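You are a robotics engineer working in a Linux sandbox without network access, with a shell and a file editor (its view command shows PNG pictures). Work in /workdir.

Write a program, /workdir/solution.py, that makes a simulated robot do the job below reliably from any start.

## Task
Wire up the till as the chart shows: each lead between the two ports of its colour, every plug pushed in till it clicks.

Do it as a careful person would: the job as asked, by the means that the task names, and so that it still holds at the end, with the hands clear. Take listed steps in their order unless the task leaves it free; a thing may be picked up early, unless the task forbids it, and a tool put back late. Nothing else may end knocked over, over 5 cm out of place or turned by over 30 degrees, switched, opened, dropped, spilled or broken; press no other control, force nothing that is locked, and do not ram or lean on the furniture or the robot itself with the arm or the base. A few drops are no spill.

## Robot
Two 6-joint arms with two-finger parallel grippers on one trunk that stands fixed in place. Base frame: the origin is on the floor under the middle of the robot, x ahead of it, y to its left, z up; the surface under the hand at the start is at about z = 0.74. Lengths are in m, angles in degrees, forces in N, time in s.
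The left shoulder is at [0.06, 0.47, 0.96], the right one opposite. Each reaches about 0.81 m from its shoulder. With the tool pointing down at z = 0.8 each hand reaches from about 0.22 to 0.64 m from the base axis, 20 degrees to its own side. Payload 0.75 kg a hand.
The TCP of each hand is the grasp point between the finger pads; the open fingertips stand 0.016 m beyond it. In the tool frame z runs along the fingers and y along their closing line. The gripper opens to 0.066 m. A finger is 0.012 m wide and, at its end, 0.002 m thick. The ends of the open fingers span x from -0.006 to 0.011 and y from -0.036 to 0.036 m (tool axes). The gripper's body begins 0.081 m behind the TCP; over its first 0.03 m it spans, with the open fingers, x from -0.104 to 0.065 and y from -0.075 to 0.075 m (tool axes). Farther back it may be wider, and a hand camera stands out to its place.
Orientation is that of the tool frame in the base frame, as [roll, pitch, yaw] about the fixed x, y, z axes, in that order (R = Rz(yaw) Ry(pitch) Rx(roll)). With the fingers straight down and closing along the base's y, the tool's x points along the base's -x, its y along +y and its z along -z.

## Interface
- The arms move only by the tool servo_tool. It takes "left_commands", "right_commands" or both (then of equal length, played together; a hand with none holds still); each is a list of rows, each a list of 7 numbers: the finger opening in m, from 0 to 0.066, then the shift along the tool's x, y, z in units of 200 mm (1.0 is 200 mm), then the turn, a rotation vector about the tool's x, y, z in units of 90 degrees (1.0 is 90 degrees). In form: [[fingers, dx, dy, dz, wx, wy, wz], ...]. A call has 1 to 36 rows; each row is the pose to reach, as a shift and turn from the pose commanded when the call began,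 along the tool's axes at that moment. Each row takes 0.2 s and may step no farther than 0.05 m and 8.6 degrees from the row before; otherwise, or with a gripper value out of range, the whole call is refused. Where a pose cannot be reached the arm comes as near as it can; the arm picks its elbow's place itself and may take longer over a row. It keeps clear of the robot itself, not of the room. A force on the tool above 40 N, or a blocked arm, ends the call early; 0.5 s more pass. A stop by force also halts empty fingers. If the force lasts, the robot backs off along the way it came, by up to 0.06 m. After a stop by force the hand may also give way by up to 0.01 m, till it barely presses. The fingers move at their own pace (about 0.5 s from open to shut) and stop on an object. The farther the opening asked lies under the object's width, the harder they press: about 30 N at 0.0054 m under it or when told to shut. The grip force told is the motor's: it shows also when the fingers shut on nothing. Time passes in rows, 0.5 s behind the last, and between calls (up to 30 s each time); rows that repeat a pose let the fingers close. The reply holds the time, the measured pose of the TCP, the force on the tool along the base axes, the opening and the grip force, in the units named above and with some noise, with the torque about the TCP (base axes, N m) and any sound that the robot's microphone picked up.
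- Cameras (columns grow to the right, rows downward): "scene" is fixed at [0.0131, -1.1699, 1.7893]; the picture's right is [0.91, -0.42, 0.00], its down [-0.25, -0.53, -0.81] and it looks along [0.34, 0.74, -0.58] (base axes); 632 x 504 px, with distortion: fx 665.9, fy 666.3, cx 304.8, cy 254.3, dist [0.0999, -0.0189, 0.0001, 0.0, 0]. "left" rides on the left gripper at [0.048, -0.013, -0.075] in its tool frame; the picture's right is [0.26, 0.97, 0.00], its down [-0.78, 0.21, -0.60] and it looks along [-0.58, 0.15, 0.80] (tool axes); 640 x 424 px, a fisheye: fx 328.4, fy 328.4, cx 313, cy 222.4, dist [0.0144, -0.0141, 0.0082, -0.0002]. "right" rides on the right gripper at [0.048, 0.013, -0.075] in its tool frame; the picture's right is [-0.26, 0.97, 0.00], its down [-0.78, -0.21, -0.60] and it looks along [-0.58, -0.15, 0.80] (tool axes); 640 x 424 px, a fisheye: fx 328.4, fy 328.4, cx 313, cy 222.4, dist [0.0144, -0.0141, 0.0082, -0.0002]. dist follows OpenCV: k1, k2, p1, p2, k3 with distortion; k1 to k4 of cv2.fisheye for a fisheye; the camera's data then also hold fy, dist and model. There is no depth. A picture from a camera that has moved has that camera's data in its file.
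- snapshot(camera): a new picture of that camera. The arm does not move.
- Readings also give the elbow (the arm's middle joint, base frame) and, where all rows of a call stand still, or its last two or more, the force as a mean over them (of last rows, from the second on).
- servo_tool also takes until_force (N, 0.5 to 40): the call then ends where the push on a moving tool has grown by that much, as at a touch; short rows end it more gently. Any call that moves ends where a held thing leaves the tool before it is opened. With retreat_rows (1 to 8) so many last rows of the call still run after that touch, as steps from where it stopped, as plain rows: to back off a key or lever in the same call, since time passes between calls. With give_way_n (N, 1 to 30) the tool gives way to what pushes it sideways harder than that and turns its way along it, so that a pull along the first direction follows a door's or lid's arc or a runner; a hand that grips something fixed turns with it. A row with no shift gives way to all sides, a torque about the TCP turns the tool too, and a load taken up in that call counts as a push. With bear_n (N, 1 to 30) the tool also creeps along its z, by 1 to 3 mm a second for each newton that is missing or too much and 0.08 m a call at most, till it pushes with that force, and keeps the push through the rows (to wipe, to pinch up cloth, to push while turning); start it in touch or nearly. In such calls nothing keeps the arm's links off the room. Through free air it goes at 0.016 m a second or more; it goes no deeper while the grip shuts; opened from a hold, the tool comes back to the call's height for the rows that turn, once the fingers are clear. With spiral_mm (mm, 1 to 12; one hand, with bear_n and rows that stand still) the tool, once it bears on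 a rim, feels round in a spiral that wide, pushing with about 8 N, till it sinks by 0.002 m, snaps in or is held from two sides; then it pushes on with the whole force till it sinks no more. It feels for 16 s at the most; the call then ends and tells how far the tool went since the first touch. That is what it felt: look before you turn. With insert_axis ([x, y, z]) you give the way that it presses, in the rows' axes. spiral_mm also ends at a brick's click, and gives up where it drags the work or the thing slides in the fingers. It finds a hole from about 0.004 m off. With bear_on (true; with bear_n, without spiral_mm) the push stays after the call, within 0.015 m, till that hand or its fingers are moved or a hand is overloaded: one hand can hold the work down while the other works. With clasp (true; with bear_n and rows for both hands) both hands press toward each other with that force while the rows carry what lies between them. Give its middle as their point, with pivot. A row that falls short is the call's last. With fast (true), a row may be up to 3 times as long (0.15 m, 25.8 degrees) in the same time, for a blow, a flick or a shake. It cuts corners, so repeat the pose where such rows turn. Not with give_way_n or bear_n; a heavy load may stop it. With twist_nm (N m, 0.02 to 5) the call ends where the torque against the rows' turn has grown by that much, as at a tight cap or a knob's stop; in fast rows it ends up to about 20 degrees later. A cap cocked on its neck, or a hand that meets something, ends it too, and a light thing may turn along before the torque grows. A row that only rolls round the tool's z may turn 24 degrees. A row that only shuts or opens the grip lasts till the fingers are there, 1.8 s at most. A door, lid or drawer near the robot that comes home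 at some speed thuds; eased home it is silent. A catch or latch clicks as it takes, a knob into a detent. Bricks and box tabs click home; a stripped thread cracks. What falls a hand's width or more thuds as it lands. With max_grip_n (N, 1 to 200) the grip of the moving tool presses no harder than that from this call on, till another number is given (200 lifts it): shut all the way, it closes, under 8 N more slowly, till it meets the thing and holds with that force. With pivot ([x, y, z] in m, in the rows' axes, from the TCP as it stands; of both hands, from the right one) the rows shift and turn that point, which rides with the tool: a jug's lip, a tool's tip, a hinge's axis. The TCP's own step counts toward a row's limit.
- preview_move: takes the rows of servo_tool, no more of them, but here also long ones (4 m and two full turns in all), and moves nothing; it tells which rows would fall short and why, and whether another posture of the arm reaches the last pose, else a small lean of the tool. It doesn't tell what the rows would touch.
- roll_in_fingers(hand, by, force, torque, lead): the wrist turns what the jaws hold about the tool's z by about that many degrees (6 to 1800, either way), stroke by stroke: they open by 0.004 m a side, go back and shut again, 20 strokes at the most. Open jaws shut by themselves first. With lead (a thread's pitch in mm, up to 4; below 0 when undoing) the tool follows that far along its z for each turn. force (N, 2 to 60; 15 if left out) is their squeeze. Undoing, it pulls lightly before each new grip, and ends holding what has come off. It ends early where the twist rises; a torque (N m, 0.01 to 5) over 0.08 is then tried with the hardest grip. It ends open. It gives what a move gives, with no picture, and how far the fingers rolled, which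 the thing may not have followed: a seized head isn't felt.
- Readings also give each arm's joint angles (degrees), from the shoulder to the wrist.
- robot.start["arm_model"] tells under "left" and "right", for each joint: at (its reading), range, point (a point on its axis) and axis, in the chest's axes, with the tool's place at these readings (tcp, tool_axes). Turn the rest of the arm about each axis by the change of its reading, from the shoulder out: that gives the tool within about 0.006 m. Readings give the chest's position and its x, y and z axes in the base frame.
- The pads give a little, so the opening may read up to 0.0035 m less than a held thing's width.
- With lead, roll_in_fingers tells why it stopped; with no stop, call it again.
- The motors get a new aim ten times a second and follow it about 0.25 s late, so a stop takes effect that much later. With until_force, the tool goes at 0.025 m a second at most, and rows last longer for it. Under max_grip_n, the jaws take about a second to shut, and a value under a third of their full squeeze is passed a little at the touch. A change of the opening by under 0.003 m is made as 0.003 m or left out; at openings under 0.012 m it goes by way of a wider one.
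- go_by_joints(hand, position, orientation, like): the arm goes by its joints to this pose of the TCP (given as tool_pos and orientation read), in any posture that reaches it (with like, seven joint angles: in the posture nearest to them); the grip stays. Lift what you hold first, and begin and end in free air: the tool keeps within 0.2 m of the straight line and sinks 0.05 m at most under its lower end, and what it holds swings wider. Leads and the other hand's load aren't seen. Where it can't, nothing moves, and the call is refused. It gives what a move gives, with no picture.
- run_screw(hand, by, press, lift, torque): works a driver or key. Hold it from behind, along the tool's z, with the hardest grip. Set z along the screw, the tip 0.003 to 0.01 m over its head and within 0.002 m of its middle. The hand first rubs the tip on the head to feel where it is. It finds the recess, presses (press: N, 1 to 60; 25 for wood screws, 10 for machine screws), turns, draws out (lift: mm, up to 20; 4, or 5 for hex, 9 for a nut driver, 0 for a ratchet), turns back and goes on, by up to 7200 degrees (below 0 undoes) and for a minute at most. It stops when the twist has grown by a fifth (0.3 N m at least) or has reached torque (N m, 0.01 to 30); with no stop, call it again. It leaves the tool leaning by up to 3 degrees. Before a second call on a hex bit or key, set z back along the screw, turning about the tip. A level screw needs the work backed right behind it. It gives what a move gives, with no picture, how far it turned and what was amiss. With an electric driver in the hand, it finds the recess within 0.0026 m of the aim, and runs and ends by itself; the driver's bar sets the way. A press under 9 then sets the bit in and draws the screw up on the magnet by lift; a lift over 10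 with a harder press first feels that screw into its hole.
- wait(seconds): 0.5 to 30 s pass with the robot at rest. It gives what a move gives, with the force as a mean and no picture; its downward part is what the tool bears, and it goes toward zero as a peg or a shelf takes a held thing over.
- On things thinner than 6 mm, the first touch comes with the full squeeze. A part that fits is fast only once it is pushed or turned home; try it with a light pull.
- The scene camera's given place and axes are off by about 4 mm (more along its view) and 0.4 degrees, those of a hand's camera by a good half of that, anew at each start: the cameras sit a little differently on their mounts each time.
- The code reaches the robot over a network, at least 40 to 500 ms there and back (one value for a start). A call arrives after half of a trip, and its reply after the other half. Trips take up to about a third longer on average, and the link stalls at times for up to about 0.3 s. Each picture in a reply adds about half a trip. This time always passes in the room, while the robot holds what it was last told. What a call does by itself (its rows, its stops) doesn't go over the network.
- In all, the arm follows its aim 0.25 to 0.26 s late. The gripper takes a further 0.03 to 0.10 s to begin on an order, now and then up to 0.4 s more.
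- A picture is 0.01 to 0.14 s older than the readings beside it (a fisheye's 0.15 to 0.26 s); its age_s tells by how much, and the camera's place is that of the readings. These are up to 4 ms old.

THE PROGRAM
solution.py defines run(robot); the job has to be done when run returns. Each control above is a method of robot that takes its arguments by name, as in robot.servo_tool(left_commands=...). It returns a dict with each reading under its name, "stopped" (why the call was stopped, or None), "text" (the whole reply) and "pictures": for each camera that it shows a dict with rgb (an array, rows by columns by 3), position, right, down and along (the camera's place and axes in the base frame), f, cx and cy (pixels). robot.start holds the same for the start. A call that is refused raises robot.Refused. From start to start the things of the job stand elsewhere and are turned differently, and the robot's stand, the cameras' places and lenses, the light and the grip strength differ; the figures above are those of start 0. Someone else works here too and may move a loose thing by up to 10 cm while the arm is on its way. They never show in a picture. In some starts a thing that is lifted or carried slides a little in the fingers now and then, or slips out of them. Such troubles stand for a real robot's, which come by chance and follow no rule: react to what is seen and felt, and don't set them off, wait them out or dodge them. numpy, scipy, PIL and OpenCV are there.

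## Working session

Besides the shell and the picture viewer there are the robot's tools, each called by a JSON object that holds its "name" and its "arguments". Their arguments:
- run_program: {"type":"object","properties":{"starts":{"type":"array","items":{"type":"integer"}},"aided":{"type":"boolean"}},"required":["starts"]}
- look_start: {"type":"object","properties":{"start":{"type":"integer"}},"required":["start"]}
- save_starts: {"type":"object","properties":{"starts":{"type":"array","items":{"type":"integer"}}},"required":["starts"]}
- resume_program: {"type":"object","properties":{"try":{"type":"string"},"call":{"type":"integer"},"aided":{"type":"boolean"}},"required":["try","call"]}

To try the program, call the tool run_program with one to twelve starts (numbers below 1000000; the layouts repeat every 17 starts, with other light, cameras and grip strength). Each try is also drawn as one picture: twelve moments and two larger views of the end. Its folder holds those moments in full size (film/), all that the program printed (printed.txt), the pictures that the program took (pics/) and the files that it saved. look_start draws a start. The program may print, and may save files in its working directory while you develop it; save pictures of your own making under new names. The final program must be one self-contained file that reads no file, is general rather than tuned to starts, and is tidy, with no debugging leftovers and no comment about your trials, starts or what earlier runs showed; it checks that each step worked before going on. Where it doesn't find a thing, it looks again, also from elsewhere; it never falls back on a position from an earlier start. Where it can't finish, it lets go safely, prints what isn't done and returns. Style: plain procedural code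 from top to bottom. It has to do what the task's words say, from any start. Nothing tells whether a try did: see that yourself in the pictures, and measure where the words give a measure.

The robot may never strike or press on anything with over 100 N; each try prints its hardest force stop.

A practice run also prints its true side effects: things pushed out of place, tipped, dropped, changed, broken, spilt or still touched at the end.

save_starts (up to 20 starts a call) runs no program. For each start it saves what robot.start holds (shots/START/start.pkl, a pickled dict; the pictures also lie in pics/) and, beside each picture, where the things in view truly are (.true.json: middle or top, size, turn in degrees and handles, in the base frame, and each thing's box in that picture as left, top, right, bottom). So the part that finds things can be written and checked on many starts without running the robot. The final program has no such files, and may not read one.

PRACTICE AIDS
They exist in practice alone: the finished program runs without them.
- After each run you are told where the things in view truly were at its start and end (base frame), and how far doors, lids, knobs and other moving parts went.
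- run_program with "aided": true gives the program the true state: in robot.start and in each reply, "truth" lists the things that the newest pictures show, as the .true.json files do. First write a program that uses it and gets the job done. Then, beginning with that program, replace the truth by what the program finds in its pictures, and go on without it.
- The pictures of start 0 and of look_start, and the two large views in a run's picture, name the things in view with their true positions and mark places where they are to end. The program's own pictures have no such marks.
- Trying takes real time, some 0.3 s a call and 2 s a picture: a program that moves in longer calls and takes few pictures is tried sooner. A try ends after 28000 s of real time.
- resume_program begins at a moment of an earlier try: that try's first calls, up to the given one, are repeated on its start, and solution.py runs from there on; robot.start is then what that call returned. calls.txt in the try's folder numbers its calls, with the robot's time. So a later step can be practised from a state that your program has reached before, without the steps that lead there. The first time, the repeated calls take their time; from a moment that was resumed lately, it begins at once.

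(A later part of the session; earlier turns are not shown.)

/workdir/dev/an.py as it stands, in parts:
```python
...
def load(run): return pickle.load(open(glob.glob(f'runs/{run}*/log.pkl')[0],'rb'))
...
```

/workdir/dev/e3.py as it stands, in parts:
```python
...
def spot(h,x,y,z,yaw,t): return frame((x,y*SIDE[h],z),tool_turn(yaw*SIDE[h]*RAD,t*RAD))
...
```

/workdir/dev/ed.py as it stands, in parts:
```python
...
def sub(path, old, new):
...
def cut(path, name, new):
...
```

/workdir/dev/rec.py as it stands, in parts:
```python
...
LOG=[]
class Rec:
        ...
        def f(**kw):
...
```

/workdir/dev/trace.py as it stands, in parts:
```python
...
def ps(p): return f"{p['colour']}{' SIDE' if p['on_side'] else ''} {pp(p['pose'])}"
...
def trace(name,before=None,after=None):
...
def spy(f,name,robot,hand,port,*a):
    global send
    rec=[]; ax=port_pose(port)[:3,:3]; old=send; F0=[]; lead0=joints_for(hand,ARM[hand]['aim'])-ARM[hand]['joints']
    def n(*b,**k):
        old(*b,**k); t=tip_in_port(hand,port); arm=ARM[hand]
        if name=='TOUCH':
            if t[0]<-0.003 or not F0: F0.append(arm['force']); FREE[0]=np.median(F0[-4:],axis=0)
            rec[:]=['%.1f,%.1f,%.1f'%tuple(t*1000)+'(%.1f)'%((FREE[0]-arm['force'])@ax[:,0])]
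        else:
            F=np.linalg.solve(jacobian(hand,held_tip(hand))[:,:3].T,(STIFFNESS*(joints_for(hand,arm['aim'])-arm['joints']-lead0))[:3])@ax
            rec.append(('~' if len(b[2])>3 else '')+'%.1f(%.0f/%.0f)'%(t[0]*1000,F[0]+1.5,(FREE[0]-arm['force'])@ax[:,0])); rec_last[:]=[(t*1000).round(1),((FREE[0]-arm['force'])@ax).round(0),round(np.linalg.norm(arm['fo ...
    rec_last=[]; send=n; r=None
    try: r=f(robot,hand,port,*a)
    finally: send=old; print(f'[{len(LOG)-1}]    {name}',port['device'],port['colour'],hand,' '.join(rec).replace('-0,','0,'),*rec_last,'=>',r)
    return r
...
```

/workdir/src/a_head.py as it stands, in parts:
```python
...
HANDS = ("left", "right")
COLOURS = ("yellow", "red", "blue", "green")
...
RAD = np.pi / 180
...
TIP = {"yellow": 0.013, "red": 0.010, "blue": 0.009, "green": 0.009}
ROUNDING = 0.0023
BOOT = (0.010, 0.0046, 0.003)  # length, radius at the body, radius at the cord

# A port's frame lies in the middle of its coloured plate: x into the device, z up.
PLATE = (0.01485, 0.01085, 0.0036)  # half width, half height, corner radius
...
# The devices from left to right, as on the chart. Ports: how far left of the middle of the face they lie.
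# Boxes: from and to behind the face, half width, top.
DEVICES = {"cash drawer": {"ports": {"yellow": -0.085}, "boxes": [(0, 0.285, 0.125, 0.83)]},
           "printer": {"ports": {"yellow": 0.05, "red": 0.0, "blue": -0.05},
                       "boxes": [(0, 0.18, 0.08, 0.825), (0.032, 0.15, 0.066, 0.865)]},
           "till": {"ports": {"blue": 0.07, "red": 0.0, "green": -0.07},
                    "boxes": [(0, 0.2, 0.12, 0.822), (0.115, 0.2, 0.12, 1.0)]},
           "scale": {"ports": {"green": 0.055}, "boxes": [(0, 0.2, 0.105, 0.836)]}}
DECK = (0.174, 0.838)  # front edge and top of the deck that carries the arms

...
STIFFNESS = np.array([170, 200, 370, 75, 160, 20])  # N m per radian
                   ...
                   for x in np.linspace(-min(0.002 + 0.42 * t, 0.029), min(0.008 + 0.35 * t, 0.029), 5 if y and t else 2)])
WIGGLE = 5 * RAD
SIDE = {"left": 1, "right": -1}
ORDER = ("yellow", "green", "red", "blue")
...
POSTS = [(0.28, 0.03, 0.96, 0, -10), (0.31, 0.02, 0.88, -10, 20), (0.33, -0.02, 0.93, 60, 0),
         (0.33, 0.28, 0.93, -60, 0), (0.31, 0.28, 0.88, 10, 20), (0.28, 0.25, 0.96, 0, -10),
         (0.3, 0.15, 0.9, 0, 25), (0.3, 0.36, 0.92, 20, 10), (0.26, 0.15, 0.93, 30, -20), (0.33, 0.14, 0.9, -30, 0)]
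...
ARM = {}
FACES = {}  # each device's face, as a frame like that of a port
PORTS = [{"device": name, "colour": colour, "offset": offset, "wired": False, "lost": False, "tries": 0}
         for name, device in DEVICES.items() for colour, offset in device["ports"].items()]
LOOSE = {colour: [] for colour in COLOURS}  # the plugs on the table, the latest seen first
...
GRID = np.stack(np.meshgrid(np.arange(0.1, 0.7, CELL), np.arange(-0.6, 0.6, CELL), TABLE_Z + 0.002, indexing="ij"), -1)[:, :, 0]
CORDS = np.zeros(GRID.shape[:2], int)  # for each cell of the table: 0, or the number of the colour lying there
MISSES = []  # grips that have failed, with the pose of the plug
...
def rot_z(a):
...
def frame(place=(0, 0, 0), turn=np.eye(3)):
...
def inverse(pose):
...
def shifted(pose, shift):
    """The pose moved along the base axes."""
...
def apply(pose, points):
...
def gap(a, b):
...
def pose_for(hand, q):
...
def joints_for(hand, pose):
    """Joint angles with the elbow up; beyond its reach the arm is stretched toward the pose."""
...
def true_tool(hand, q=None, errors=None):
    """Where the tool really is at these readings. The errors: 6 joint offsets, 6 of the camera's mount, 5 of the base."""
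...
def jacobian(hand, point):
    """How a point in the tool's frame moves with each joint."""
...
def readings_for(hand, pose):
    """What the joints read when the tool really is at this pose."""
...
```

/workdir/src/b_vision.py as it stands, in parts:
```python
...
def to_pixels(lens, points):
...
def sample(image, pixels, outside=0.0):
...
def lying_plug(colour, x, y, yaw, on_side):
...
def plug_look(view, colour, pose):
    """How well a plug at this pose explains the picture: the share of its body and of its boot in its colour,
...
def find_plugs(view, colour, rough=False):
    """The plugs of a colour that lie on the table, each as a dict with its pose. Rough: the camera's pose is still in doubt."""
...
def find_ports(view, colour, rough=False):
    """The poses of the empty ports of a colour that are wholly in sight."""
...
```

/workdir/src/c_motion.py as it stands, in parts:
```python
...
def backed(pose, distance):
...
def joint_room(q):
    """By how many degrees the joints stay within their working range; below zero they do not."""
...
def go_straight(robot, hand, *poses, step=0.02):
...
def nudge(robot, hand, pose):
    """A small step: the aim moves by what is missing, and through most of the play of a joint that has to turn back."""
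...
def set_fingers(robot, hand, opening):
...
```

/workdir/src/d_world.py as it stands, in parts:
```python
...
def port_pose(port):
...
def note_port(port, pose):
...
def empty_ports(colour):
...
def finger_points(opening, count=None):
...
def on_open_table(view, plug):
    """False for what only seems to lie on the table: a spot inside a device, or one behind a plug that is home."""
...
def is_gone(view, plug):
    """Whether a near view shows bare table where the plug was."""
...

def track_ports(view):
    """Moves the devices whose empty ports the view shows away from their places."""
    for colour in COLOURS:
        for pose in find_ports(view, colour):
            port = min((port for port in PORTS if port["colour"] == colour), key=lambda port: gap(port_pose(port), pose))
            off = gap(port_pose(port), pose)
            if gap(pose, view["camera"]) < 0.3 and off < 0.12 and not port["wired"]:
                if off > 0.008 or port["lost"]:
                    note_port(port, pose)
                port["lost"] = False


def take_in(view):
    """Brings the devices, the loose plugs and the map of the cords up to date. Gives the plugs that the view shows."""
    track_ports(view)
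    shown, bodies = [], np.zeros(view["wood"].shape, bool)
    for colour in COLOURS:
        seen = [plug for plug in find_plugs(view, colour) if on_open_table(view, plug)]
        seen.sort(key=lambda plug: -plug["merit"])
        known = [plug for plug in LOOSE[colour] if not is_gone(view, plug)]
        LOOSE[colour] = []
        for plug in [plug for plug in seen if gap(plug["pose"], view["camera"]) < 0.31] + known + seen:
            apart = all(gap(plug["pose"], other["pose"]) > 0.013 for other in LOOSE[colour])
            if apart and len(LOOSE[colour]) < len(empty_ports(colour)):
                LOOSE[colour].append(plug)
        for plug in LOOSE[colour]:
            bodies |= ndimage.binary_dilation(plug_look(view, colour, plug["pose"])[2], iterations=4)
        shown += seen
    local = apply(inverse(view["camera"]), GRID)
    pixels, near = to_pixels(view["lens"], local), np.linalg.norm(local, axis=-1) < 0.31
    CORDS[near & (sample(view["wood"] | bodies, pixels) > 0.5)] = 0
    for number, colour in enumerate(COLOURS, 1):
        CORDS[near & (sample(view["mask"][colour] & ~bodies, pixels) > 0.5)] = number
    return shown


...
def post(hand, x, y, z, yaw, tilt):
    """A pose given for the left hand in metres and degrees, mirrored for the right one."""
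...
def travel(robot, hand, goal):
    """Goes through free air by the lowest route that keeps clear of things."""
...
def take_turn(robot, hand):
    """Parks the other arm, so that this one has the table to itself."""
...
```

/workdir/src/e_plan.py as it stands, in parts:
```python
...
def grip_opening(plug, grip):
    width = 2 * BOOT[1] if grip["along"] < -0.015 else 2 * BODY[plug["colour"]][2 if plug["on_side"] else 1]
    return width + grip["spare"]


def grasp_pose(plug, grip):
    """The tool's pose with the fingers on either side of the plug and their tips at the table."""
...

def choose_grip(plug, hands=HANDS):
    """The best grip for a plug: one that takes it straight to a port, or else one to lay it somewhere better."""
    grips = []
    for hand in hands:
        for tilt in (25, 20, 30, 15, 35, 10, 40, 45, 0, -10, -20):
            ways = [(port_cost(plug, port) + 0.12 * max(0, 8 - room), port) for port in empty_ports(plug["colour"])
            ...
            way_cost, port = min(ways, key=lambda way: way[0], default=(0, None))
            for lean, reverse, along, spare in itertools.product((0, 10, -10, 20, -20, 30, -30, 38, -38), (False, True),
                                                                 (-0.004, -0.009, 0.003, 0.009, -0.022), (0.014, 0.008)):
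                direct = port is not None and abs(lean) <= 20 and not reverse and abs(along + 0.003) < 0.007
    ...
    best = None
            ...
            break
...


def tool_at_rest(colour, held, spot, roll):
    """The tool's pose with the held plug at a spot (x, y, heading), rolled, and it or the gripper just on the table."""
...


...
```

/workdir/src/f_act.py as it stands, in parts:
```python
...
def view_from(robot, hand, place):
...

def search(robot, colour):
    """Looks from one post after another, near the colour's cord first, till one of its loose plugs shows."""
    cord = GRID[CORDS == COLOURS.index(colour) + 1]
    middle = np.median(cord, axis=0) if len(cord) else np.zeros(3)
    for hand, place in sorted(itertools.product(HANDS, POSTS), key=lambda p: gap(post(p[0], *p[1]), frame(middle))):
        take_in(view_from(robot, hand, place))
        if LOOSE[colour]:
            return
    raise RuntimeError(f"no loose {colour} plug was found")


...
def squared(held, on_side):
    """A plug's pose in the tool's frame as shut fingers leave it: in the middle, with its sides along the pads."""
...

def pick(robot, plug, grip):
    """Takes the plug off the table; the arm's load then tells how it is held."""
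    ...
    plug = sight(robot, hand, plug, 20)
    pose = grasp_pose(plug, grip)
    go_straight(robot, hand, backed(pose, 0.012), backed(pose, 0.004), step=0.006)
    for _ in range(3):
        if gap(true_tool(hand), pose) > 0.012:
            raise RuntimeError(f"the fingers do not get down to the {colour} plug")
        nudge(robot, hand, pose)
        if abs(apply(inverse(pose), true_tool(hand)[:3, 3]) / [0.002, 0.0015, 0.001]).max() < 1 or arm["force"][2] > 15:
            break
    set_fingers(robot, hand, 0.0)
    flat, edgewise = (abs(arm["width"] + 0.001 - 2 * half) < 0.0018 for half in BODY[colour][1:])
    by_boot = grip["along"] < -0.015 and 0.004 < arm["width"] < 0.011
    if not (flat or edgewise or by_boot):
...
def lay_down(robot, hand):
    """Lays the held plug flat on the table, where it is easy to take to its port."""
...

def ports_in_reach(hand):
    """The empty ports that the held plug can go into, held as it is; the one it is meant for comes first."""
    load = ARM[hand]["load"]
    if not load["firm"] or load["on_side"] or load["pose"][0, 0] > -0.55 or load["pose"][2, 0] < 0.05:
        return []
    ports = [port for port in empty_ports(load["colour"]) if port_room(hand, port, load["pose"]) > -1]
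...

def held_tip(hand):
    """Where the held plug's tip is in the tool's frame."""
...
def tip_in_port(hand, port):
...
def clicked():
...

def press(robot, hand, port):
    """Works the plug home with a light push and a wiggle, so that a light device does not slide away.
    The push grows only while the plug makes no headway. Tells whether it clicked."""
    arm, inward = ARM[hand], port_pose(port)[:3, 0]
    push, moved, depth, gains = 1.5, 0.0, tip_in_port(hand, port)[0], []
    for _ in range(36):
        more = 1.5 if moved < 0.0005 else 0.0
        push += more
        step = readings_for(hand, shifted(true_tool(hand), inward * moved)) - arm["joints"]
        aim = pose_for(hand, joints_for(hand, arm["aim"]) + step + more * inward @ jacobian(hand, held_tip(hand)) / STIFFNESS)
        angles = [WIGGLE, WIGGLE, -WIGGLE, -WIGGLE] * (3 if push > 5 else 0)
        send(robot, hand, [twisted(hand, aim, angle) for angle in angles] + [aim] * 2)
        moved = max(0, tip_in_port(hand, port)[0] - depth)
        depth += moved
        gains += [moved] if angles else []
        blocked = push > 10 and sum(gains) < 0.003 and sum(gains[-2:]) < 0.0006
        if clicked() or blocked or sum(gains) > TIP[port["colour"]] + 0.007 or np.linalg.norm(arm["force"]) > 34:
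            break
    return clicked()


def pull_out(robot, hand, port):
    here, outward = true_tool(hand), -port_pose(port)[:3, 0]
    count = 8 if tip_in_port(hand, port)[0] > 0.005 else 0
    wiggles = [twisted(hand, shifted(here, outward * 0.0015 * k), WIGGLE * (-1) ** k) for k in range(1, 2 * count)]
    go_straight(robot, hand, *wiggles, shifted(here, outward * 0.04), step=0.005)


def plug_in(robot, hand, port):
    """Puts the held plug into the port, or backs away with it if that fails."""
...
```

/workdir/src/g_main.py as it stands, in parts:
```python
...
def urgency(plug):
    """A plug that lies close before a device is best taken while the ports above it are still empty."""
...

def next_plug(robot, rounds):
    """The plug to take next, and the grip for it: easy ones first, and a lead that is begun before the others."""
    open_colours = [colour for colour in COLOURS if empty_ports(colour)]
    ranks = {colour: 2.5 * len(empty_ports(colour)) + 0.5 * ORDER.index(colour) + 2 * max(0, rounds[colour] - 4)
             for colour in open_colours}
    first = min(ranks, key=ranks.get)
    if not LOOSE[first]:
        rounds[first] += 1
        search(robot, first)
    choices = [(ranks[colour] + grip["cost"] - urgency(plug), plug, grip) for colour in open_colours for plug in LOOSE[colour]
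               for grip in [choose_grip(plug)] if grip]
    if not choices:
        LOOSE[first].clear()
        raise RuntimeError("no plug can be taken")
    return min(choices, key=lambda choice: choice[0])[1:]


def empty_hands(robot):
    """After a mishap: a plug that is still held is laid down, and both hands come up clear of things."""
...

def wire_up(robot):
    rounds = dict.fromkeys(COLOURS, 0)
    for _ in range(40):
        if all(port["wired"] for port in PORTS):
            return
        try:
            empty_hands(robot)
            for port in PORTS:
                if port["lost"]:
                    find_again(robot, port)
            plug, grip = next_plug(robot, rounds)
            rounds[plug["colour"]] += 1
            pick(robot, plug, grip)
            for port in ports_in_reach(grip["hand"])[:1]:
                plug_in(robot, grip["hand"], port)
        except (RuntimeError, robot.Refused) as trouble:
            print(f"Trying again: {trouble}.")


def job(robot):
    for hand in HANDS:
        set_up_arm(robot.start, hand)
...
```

```bash
cd /workdir && python - <<'EOF'
exec(open('/workdir/dev/ed.py').read())
sub('a_head.py','''# Boxes: from and to behind the face, half width, top.
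DEVICES = {"cash drawer": {"ports": {"yellow": -0.085}, "boxes": [(0, 0.285, 0.125, 0.83)]},
           "printer": {"ports": {"yellow": 0.05, "red": 0.0, "blue": -0.05},
                       "boxes": [(0, 0.18, 0.08, 0.825), (0.032, 0.15, 0.066, 0.865)]},
           "till": {"ports": {"blue": 0.07, "red": 0.0, "green": -0.07},
                    "boxes": [(0, 0.2, 0.12, 0.822), (0.115, 0.2, 0.12, 1.0)]},
           "scale": {"ports": {"green": 0.055}, "boxes": [(0, 0.2, 0.105, 0.836)]}}
''','''# Boxes: from and to behind the face, half width, top. Push: how many newtons the device takes without sliding.
DEVICES = {"cash drawer": {"ports": {"yellow": -0.085}, "push": 16, "boxes": [(0, 0.285, 0.125, 0.83)]},
           "printer": {"ports": {"yellow": 0.05, "red": 0.0, "blue": -0.05}, "push": 8.5,
                       "boxes": [(0, 0.18, 0.08, 0.825), (0.032, 0.15, 0.066, 0.865)]},
           "till": {"ports": {"blue": 0.07, "red": 0.0, "green": -0.07}, "push": 16,
                    "boxes": [(0, 0.2, 0.12, 0.822), (0.115, 0.2, 0.12, 1.0)]},
           "scale": {"ports": {"green": 0.055}, "push": 12, "boxes": [(0, 0.2, 0.105, 0.836)]}}
''')
sub('a_head.py','WIGGLE = 5 * RAD\n','WIGGLE = np.array([0.4, 1, -0.4, -1]) * 5.5 * RAD  # one stroke of rolling the hand to and fro\n')

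cut('d_world.py','track_ports','''
def track_ports(view):
    """Moves a device whose empty port shows away from its place, and notes a port that has lost its plug."""
    for colour in COLOURS:
        for pose in find_ports(view, colour):
            port = min((port for port in PORTS if port["colour"] == colour), key=lambda port: gap(port_pose(port), pose))
            off = gap(port_pose(port), pose)
            if gap(pose, view["camera"]) < 0.3 and off < (0.025 if port["wired"] else 0.12):
                if off > 0.03 or port["lost"]:
                    note_port(port, pose)
                port["lost"] = port["wired"] = False
''')
cut('d_world.py','take_in','''
def take_in(view):
    """Brings the devices, the loose plugs and the map of the cords up to date. Gives the plugs that the view shows."""
    track_ports(view)
    shown, bodies = [], np.zeros((len(COLOURS), *view["wood"].shape), bool)
    for colour, body in zip(COLOURS, bodies):
        seen = [plug for plug in find_plugs(view, colour) if on_open_table(view, plug)]
        seen.sort(key=lambda plug: -plug["merit"])
        known = [plug for plug in LOOSE[colour] if not is_gone(view, plug)]
        LOOSE[colour] = []
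        for plug in [plug for plug in seen if gap(plug["pose"], view["camera"]) < 0.31] + known + seen:
            apart = all(gap(plug["pose"], other["pose"]) > 0.013 for other in LOOSE[colour])
            if apart and len(LOOSE[colour]) < len(empty_ports(colour)):
                LOOSE[colour].append(plug)
                body |= ndimage.binary_dilation(plug_look(view, colour, plug["pose"])[2], iterations=4)
        shown += seen
    local = apply(inverse(view["camera"]), GRID)
    pixels, near = to_pixels(view["lens"], local), np.linalg.norm(local, axis=-1) < 0.31
    CORDS[near & (sample(view["wood"] | bodies.any(axis=0), pixels) > 0.5)] = 0
    for number, (colour, body) in enumerate(zip(COLOURS, bodies), 1):
        CORDS[near & (sample(view["mask"][colour] & ~body, pixels) > 0.5)] = number
    return shown
''')

sub('e_plan.py','def choose_grip(plug, hands=HANDS):','def choose_grip(plug, hands=HANDS, alongs=(-0.004, -0.009, 0.003, 0.009, BY_BOOT)):')
sub('e_plan.py','''(False, True),
                                                                 (-0.004, -0.009, 0.003, 0.009, -0.022), (0.014, 0.008)):''','''(False, True),
                                                                 alongs, (0.014, 0.008)):''')
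sub('e_plan.py','''if grip["along"] < -0.015 else''','''if grip["along"] == BY_BOOT else''')
sub('a_head.py','''BOOT = (0.010, 0.0046, 0.003)  # length, radius at the body, radius at the cord
''','''BOOT = (0.010, 0.0046, 0.003)  # length, radius at the body, radius at the cord
BY_BOOT = -0.022  # where along a plug the fingers take it by its boot
''')
sub('e_plan.py','''def tool_at_rest(''','''def cord_stretches(colour):
    """Straight stretches of a colour's cord, each as the plug whose boot it might be.
    The first lie a little way from the loose plug, or else from the cord's thickest spot."""
    cells = GRID[(CORDS == COLOURS.index(colour) + 1) & (GRID[..., 0] < min(face[0, 3] for face in FACES.values()) - 0.04)]
    if len(cells) < 30:
        return []
    apart = np.linalg.norm(cells[:, None] - cells, axis=-1)
    end = LOOSE[colour][0]["pose"][:3, 3] if LOOSE[colour] else cells[np.argmax(np.sum(apart < 0.009, axis=1))]
    stretches = []
    for i in np.argsort(abs(np.linalg.norm(cells - end, axis=1) - 0.055))[::12]:
        around = cells[apart[i] < 0.015, :2]
        spreads, axes = np.linalg.eigh(np.cov(around.T, bias=True))
        if spreads[0] < 0.0025 ** 2 and spreads[1] > 0.006 ** 2:
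            pose = lying_plug(colour, *around.mean(axis=0), np.arctan2(axes[1, 1], axes[0, 1]), False)
            stretches.append({"colour": colour, "on_side": False, "pose": pose @ frame((-BY_BOOT, 0, -0.001))})
    return stretches


def tool_at_rest(''')

cut('f_act.py','search','''
def search(robot, colour):
    """Looks from one post after another, near the colour's cord first, till one of its loose plugs shows."""
    cord = GRID[CORDS == COLOURS.index(colour) + 1]
    middle = np.median(cord, axis=0) if len(cord) else np.zeros(3)
    for hand, place in sorted(itertools.product(HANDS, POSTS), key=lambda p: gap(post(p[0], *p[1]), frame(middle))):
        take_in(view_from(robot, hand, place))
        if LOOSE[colour]:
            return
''')
cut('f_act.py','find_again','''
def posts_before(pose):
    """The nearer hand, and the posts from which it can look at this spot on a device's face."""
    hand = min(HANDS, key=lambda hand: gap(pose, frame(ARM[hand]["shoulder"])))
    x, y = pose[:2, 3] * [1, SIDE[hand]]
    near = [(max(x - back, 0.3), y + aside, 0.88, 0, 35) for back in (0.12, 0.17) for aside in (0, 0.06, -0.06)]
    return hand, [place for place in near if joint_room(readings_for(hand, post(hand, *place))) > 0] + POSTS


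def find_again(robot, port):
    """Looks at a device from before it, and then from the posts, till its port shows."""
    hand, places = posts_before(port_pose(port))
    for place in places:
        take_in(view_from(robot, hand, place))
        if not port["lost"]:
            return
    port["lost"] = False
    raise RuntimeError(f"the {port['colour']} port of the {port['device']} was not found again")


def inspect(robot):
    """Looks at every port with the fingers wide open, so that a plug that has come out again is noticed."""
    for port in PORTS:
        hand, places = posts_before(port_pose(port))
        ARM[hand]["opening"] = 0.066
        take_in(view_from(robot, hand, places[0]))
''')
sub('f_act.py','''def pick(robot, plug, grip):''','''def shut_at(robot, hand, pose):
    """Sets the open fingers down at this pose and shuts them."""
    go_straight(robot, hand, backed(pose, 0.012), backed(pose, 0.004), step=0.006)
    for _ in range(3):
        if gap(true_tool(hand), pose) > 0.012:
            raise RuntimeError(f"the {hand} fingers do not get down to the table")
        nudge(robot, hand, pose)
        if abs(apply(inverse(pose), true_tool(hand)[:3, 3]) / [0.002, 0.0015, 0.001]).max() < 1 or ARM[hand]["force"][2] > 15:
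            break
    set_fingers(robot, hand, 0.0)


def pick(robot, plug, grip):''')
sub('f_act.py','''    pose = grasp_pose(plug, grip)
    go_straight(robot, hand, backed(pose, 0.012), backed(pose, 0.004), step=0.006)
    for _ in range(3):
        if gap(true_tool(hand), pose) > 0.012:
            raise RuntimeError(f"the fingers do not get down to the {colour} plug")
        nudge(robot, hand, pose)
        if abs(apply(inverse(pose), true_tool(hand)[:3, 3]) / [0.002, 0.0015, 0.001]).max() < 1 or arm["force"][2] > 15:
            break
    set_fingers(robot, hand, 0.0)
''','''    shut_at(robot, hand, grasp_pose(plug, grip))
''')
sub('f_act.py','''by_boot = grip["along"] < -0.015 and''','''by_boot = grip["along"] == BY_BOOT and''')
sub('f_act.py','''def ports_in_reach(hand):''','''def tug(robot, colour):
    """Brings a plug that is hidden or hard to take into the open, by lifting its cord and laying it down elsewhere."""
    choices = [(grip["cost"] + 0.3 * rank, stretch, grip) for rank, stretch in enumerate(cord_stretches(colour)[:16])
               for grip in [choose_grip(stretch, alongs=(BY_BOOT,))] if grip]
    LOOSE[colour].clear()
    if not choices:
        raise RuntimeError(f"the {colour} lead cannot be taken")
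    _, stretch, grip = min(choices, key=lambda choice: choice[0])
    hand, arm = grip["hand"], ARM[grip["hand"]]
    MISSES.append((stretch["pose"], grip))
    take_turn(robot, hand)
    arm["opening"] = grip_opening(stretch, grip)
    travel(robot, hand, backed(grasp_pose(stretch, grip), 0.07))
    shut_at(robot, hand, grasp_pose(stretch, grip))
    arm["load"] = {"colour": colour, "on_side": False, "port": None, "firm": False,
                   "pose": squared(inverse(true_tool(hand)) @ stretch["pose"], False)}
    go_straight(robot, hand, shifted(true_tool(hand), (0, 0, 0.08)))
    lay_down(robot, hand)


def ports_in_reach(hand):''')
sub('f_act.py','''    if not load["firm"] or load["on_side"] or load["pose"][0, 0] > -0.55 or load["pose"][2, 0] < 0.05:
''','''    shallow = apply(inverse(load["pose"]), finger_points(0, 4))[:, 2].min() > 0.002
    if not load["firm"] or load["on_side"] or shallow or load["pose"][0, 0] > -0.55 or load["pose"][2, 0] < 0.05:
''')
cut('f_act.py','twisted','')
cut('f_act.py','press','''
def press(robot, hand, port):
    """Works the plug home with a light push and a wiggle, so that a light device does not slide away.
    The push grows only while the plug makes little headway."""
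    arm, inward, most = ARM[hand], port_pose(port)[:3, 0], DEVICES[port["device"]]["push"]
    first = depth = tip_in_port(hand, port)[0]
    push, more, moved = 0.0, 3.0, 0.0
    for count in range(26):
        push += more
        step = readings_for(hand, shifted(true_tool(hand), inward * moved)) - arm["joints"]
        aim = pose_for(hand, joints_for(hand, arm["aim"]) + step + more * inward @ jacobian(hand, held_tip(hand)) / STIFFNESS)
        send(robot, hand, [aim @ frame(turn=rot_z(angle)) for angle in np.tile(WIGGLE, 8)] + [aim] * 2)
        moved = max(0, tip_in_port(hand, port)[0] - depth)
        depth += moved
        blocked = count >= 4 and depth - first < 0.003
        if clicked() or blocked or depth - first > TIP[port["colour"]] + 0.012 or np.linalg.norm(arm["force"]) > 34:
            return
        more = 2.0 if count == 0 else min(most / 12, most - push) if moved < 0.0005 else -0.5 if moved > 0.002 and push > 5 else 0.0
''')
cut('f_act.py','pull_out','''
def pull_out(robot, hand, port):
    here, outward = true_tool(hand), -port_pose(port)[:3, 0]
    angles = np.tile(WIGGLE, 16 if tip_in_port(hand, port)[0] > 0.005 else 0)
    wiggles = [shifted(here, outward * 0.0003 * k) @ frame(turn=rot_z(angle)) for k, angle in enumerate(angles)]
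    go_straight(robot, hand, *wiggles, shifted(here, outward * 0.04), step=0.005)
''')

cut('g_main.py','next_plug','''
def next_plug(robot, rounds):
    """The plug to take next, and the grip for it: easy ones first, and a lead that is begun before the others."""
    open_colours = [colour for colour in COLOURS if empty_ports(colour)]
    ranks = {colour: 2.5 * len(empty_ports(colour)) + 0.5 * ORDER.index(colour) + 2 * max(0, rounds[colour] - 4)
             for colour in open_colours}
    first = min(ranks, key=ranks.get)
    if not LOOSE[first]:
        rounds[first] += 1
        search(robot, first)
    plugs = [plug for colour in open_colours for plug in LOOSE[colour] if sum(gap(plug["pose"], pose) < 0.02 for pose, _ in MISSES) < 4]
    choices = [(ranks[plug["colour"]] + grip["cost"] - urgency(plug), plug, grip) for plug in plugs for grip in [choose_grip(plug)] if grip]
    if not LOOSE[first] or not choices:
        rounds[first] += 1
        tug(robot, first)
        raise RuntimeError(f"the {first} lead had to be moved first")
    return min(choices, key=lambda choice: choice[0])[1:]
''')
cut('g_main.py','wire_up','''
def wire_up(robot):
    rounds = dict.fromkeys(COLOURS, 0)
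    for _ in range(40):
        try:
            empty_hands(robot)
            if all(port["wired"] for port in PORTS):
                inspect(robot)
            if all(port["wired"] for port in PORTS) or any(port["tries"] > 10 for port in PORTS):
                return
            for port in PORTS:
                if port["lost"]:
                    find_again(robot, port)
            plug, grip = next_plug(robot, rounds)
            rounds[plug["colour"]] += 1
            pick(robot, plug, grip)
            for port in ports_in_reach(grip["hand"])[:1]:
                plug_in(robot, grip["hand"], port)
        except (RuntimeError, robot.Refused) as trouble:
            print(f"Trying again: {trouble}.")
''')
EOF
cat > dev/full.py <<'EOF'
_send=send
def send(*a,**k):
    if len(LOG)>CAP: raise SystemError('budget')
    return _send(*a,**k)
CAP=900
trace('tug',lambda r,c:c,lambda x,r,c:[ps(p) for p in LOOSE[c]])
trace('inspect',None,lambda x,r:[p['wired'] for p in PORTS])
def main(robot): job(robot)
EOF
sed -i "s/old(\*b,\*\*k); t=tip_in_port/old(*b,**k); t=tip_in_port/" dev/trace.py
python - <<'EOF'
s=open('/workdir/dev/trace.py').read()
s=s.replace("""rec.append(('~' if len(b[2])>3 else '')+'%.1f(%.0f/%.0f)'%(t[0]*1000,F[0]+1.5,(FREE[0]-arm['force'])@ax[:,0]))""","""rec.append('%.1f(%.1f)'%(t[0]*1000,__import__('sys')._getframe(1).f_locals.get('push',0)))""")
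s=s.replace("*rec_last,'=>',r)","*rec_last,'=>',clicked())")
open('/workdir/dev/trace.py','w').write(s)
EOF
dev/build.sh full; grep -n "twisted" src/*.py
```

```text
1561 solution.py
```

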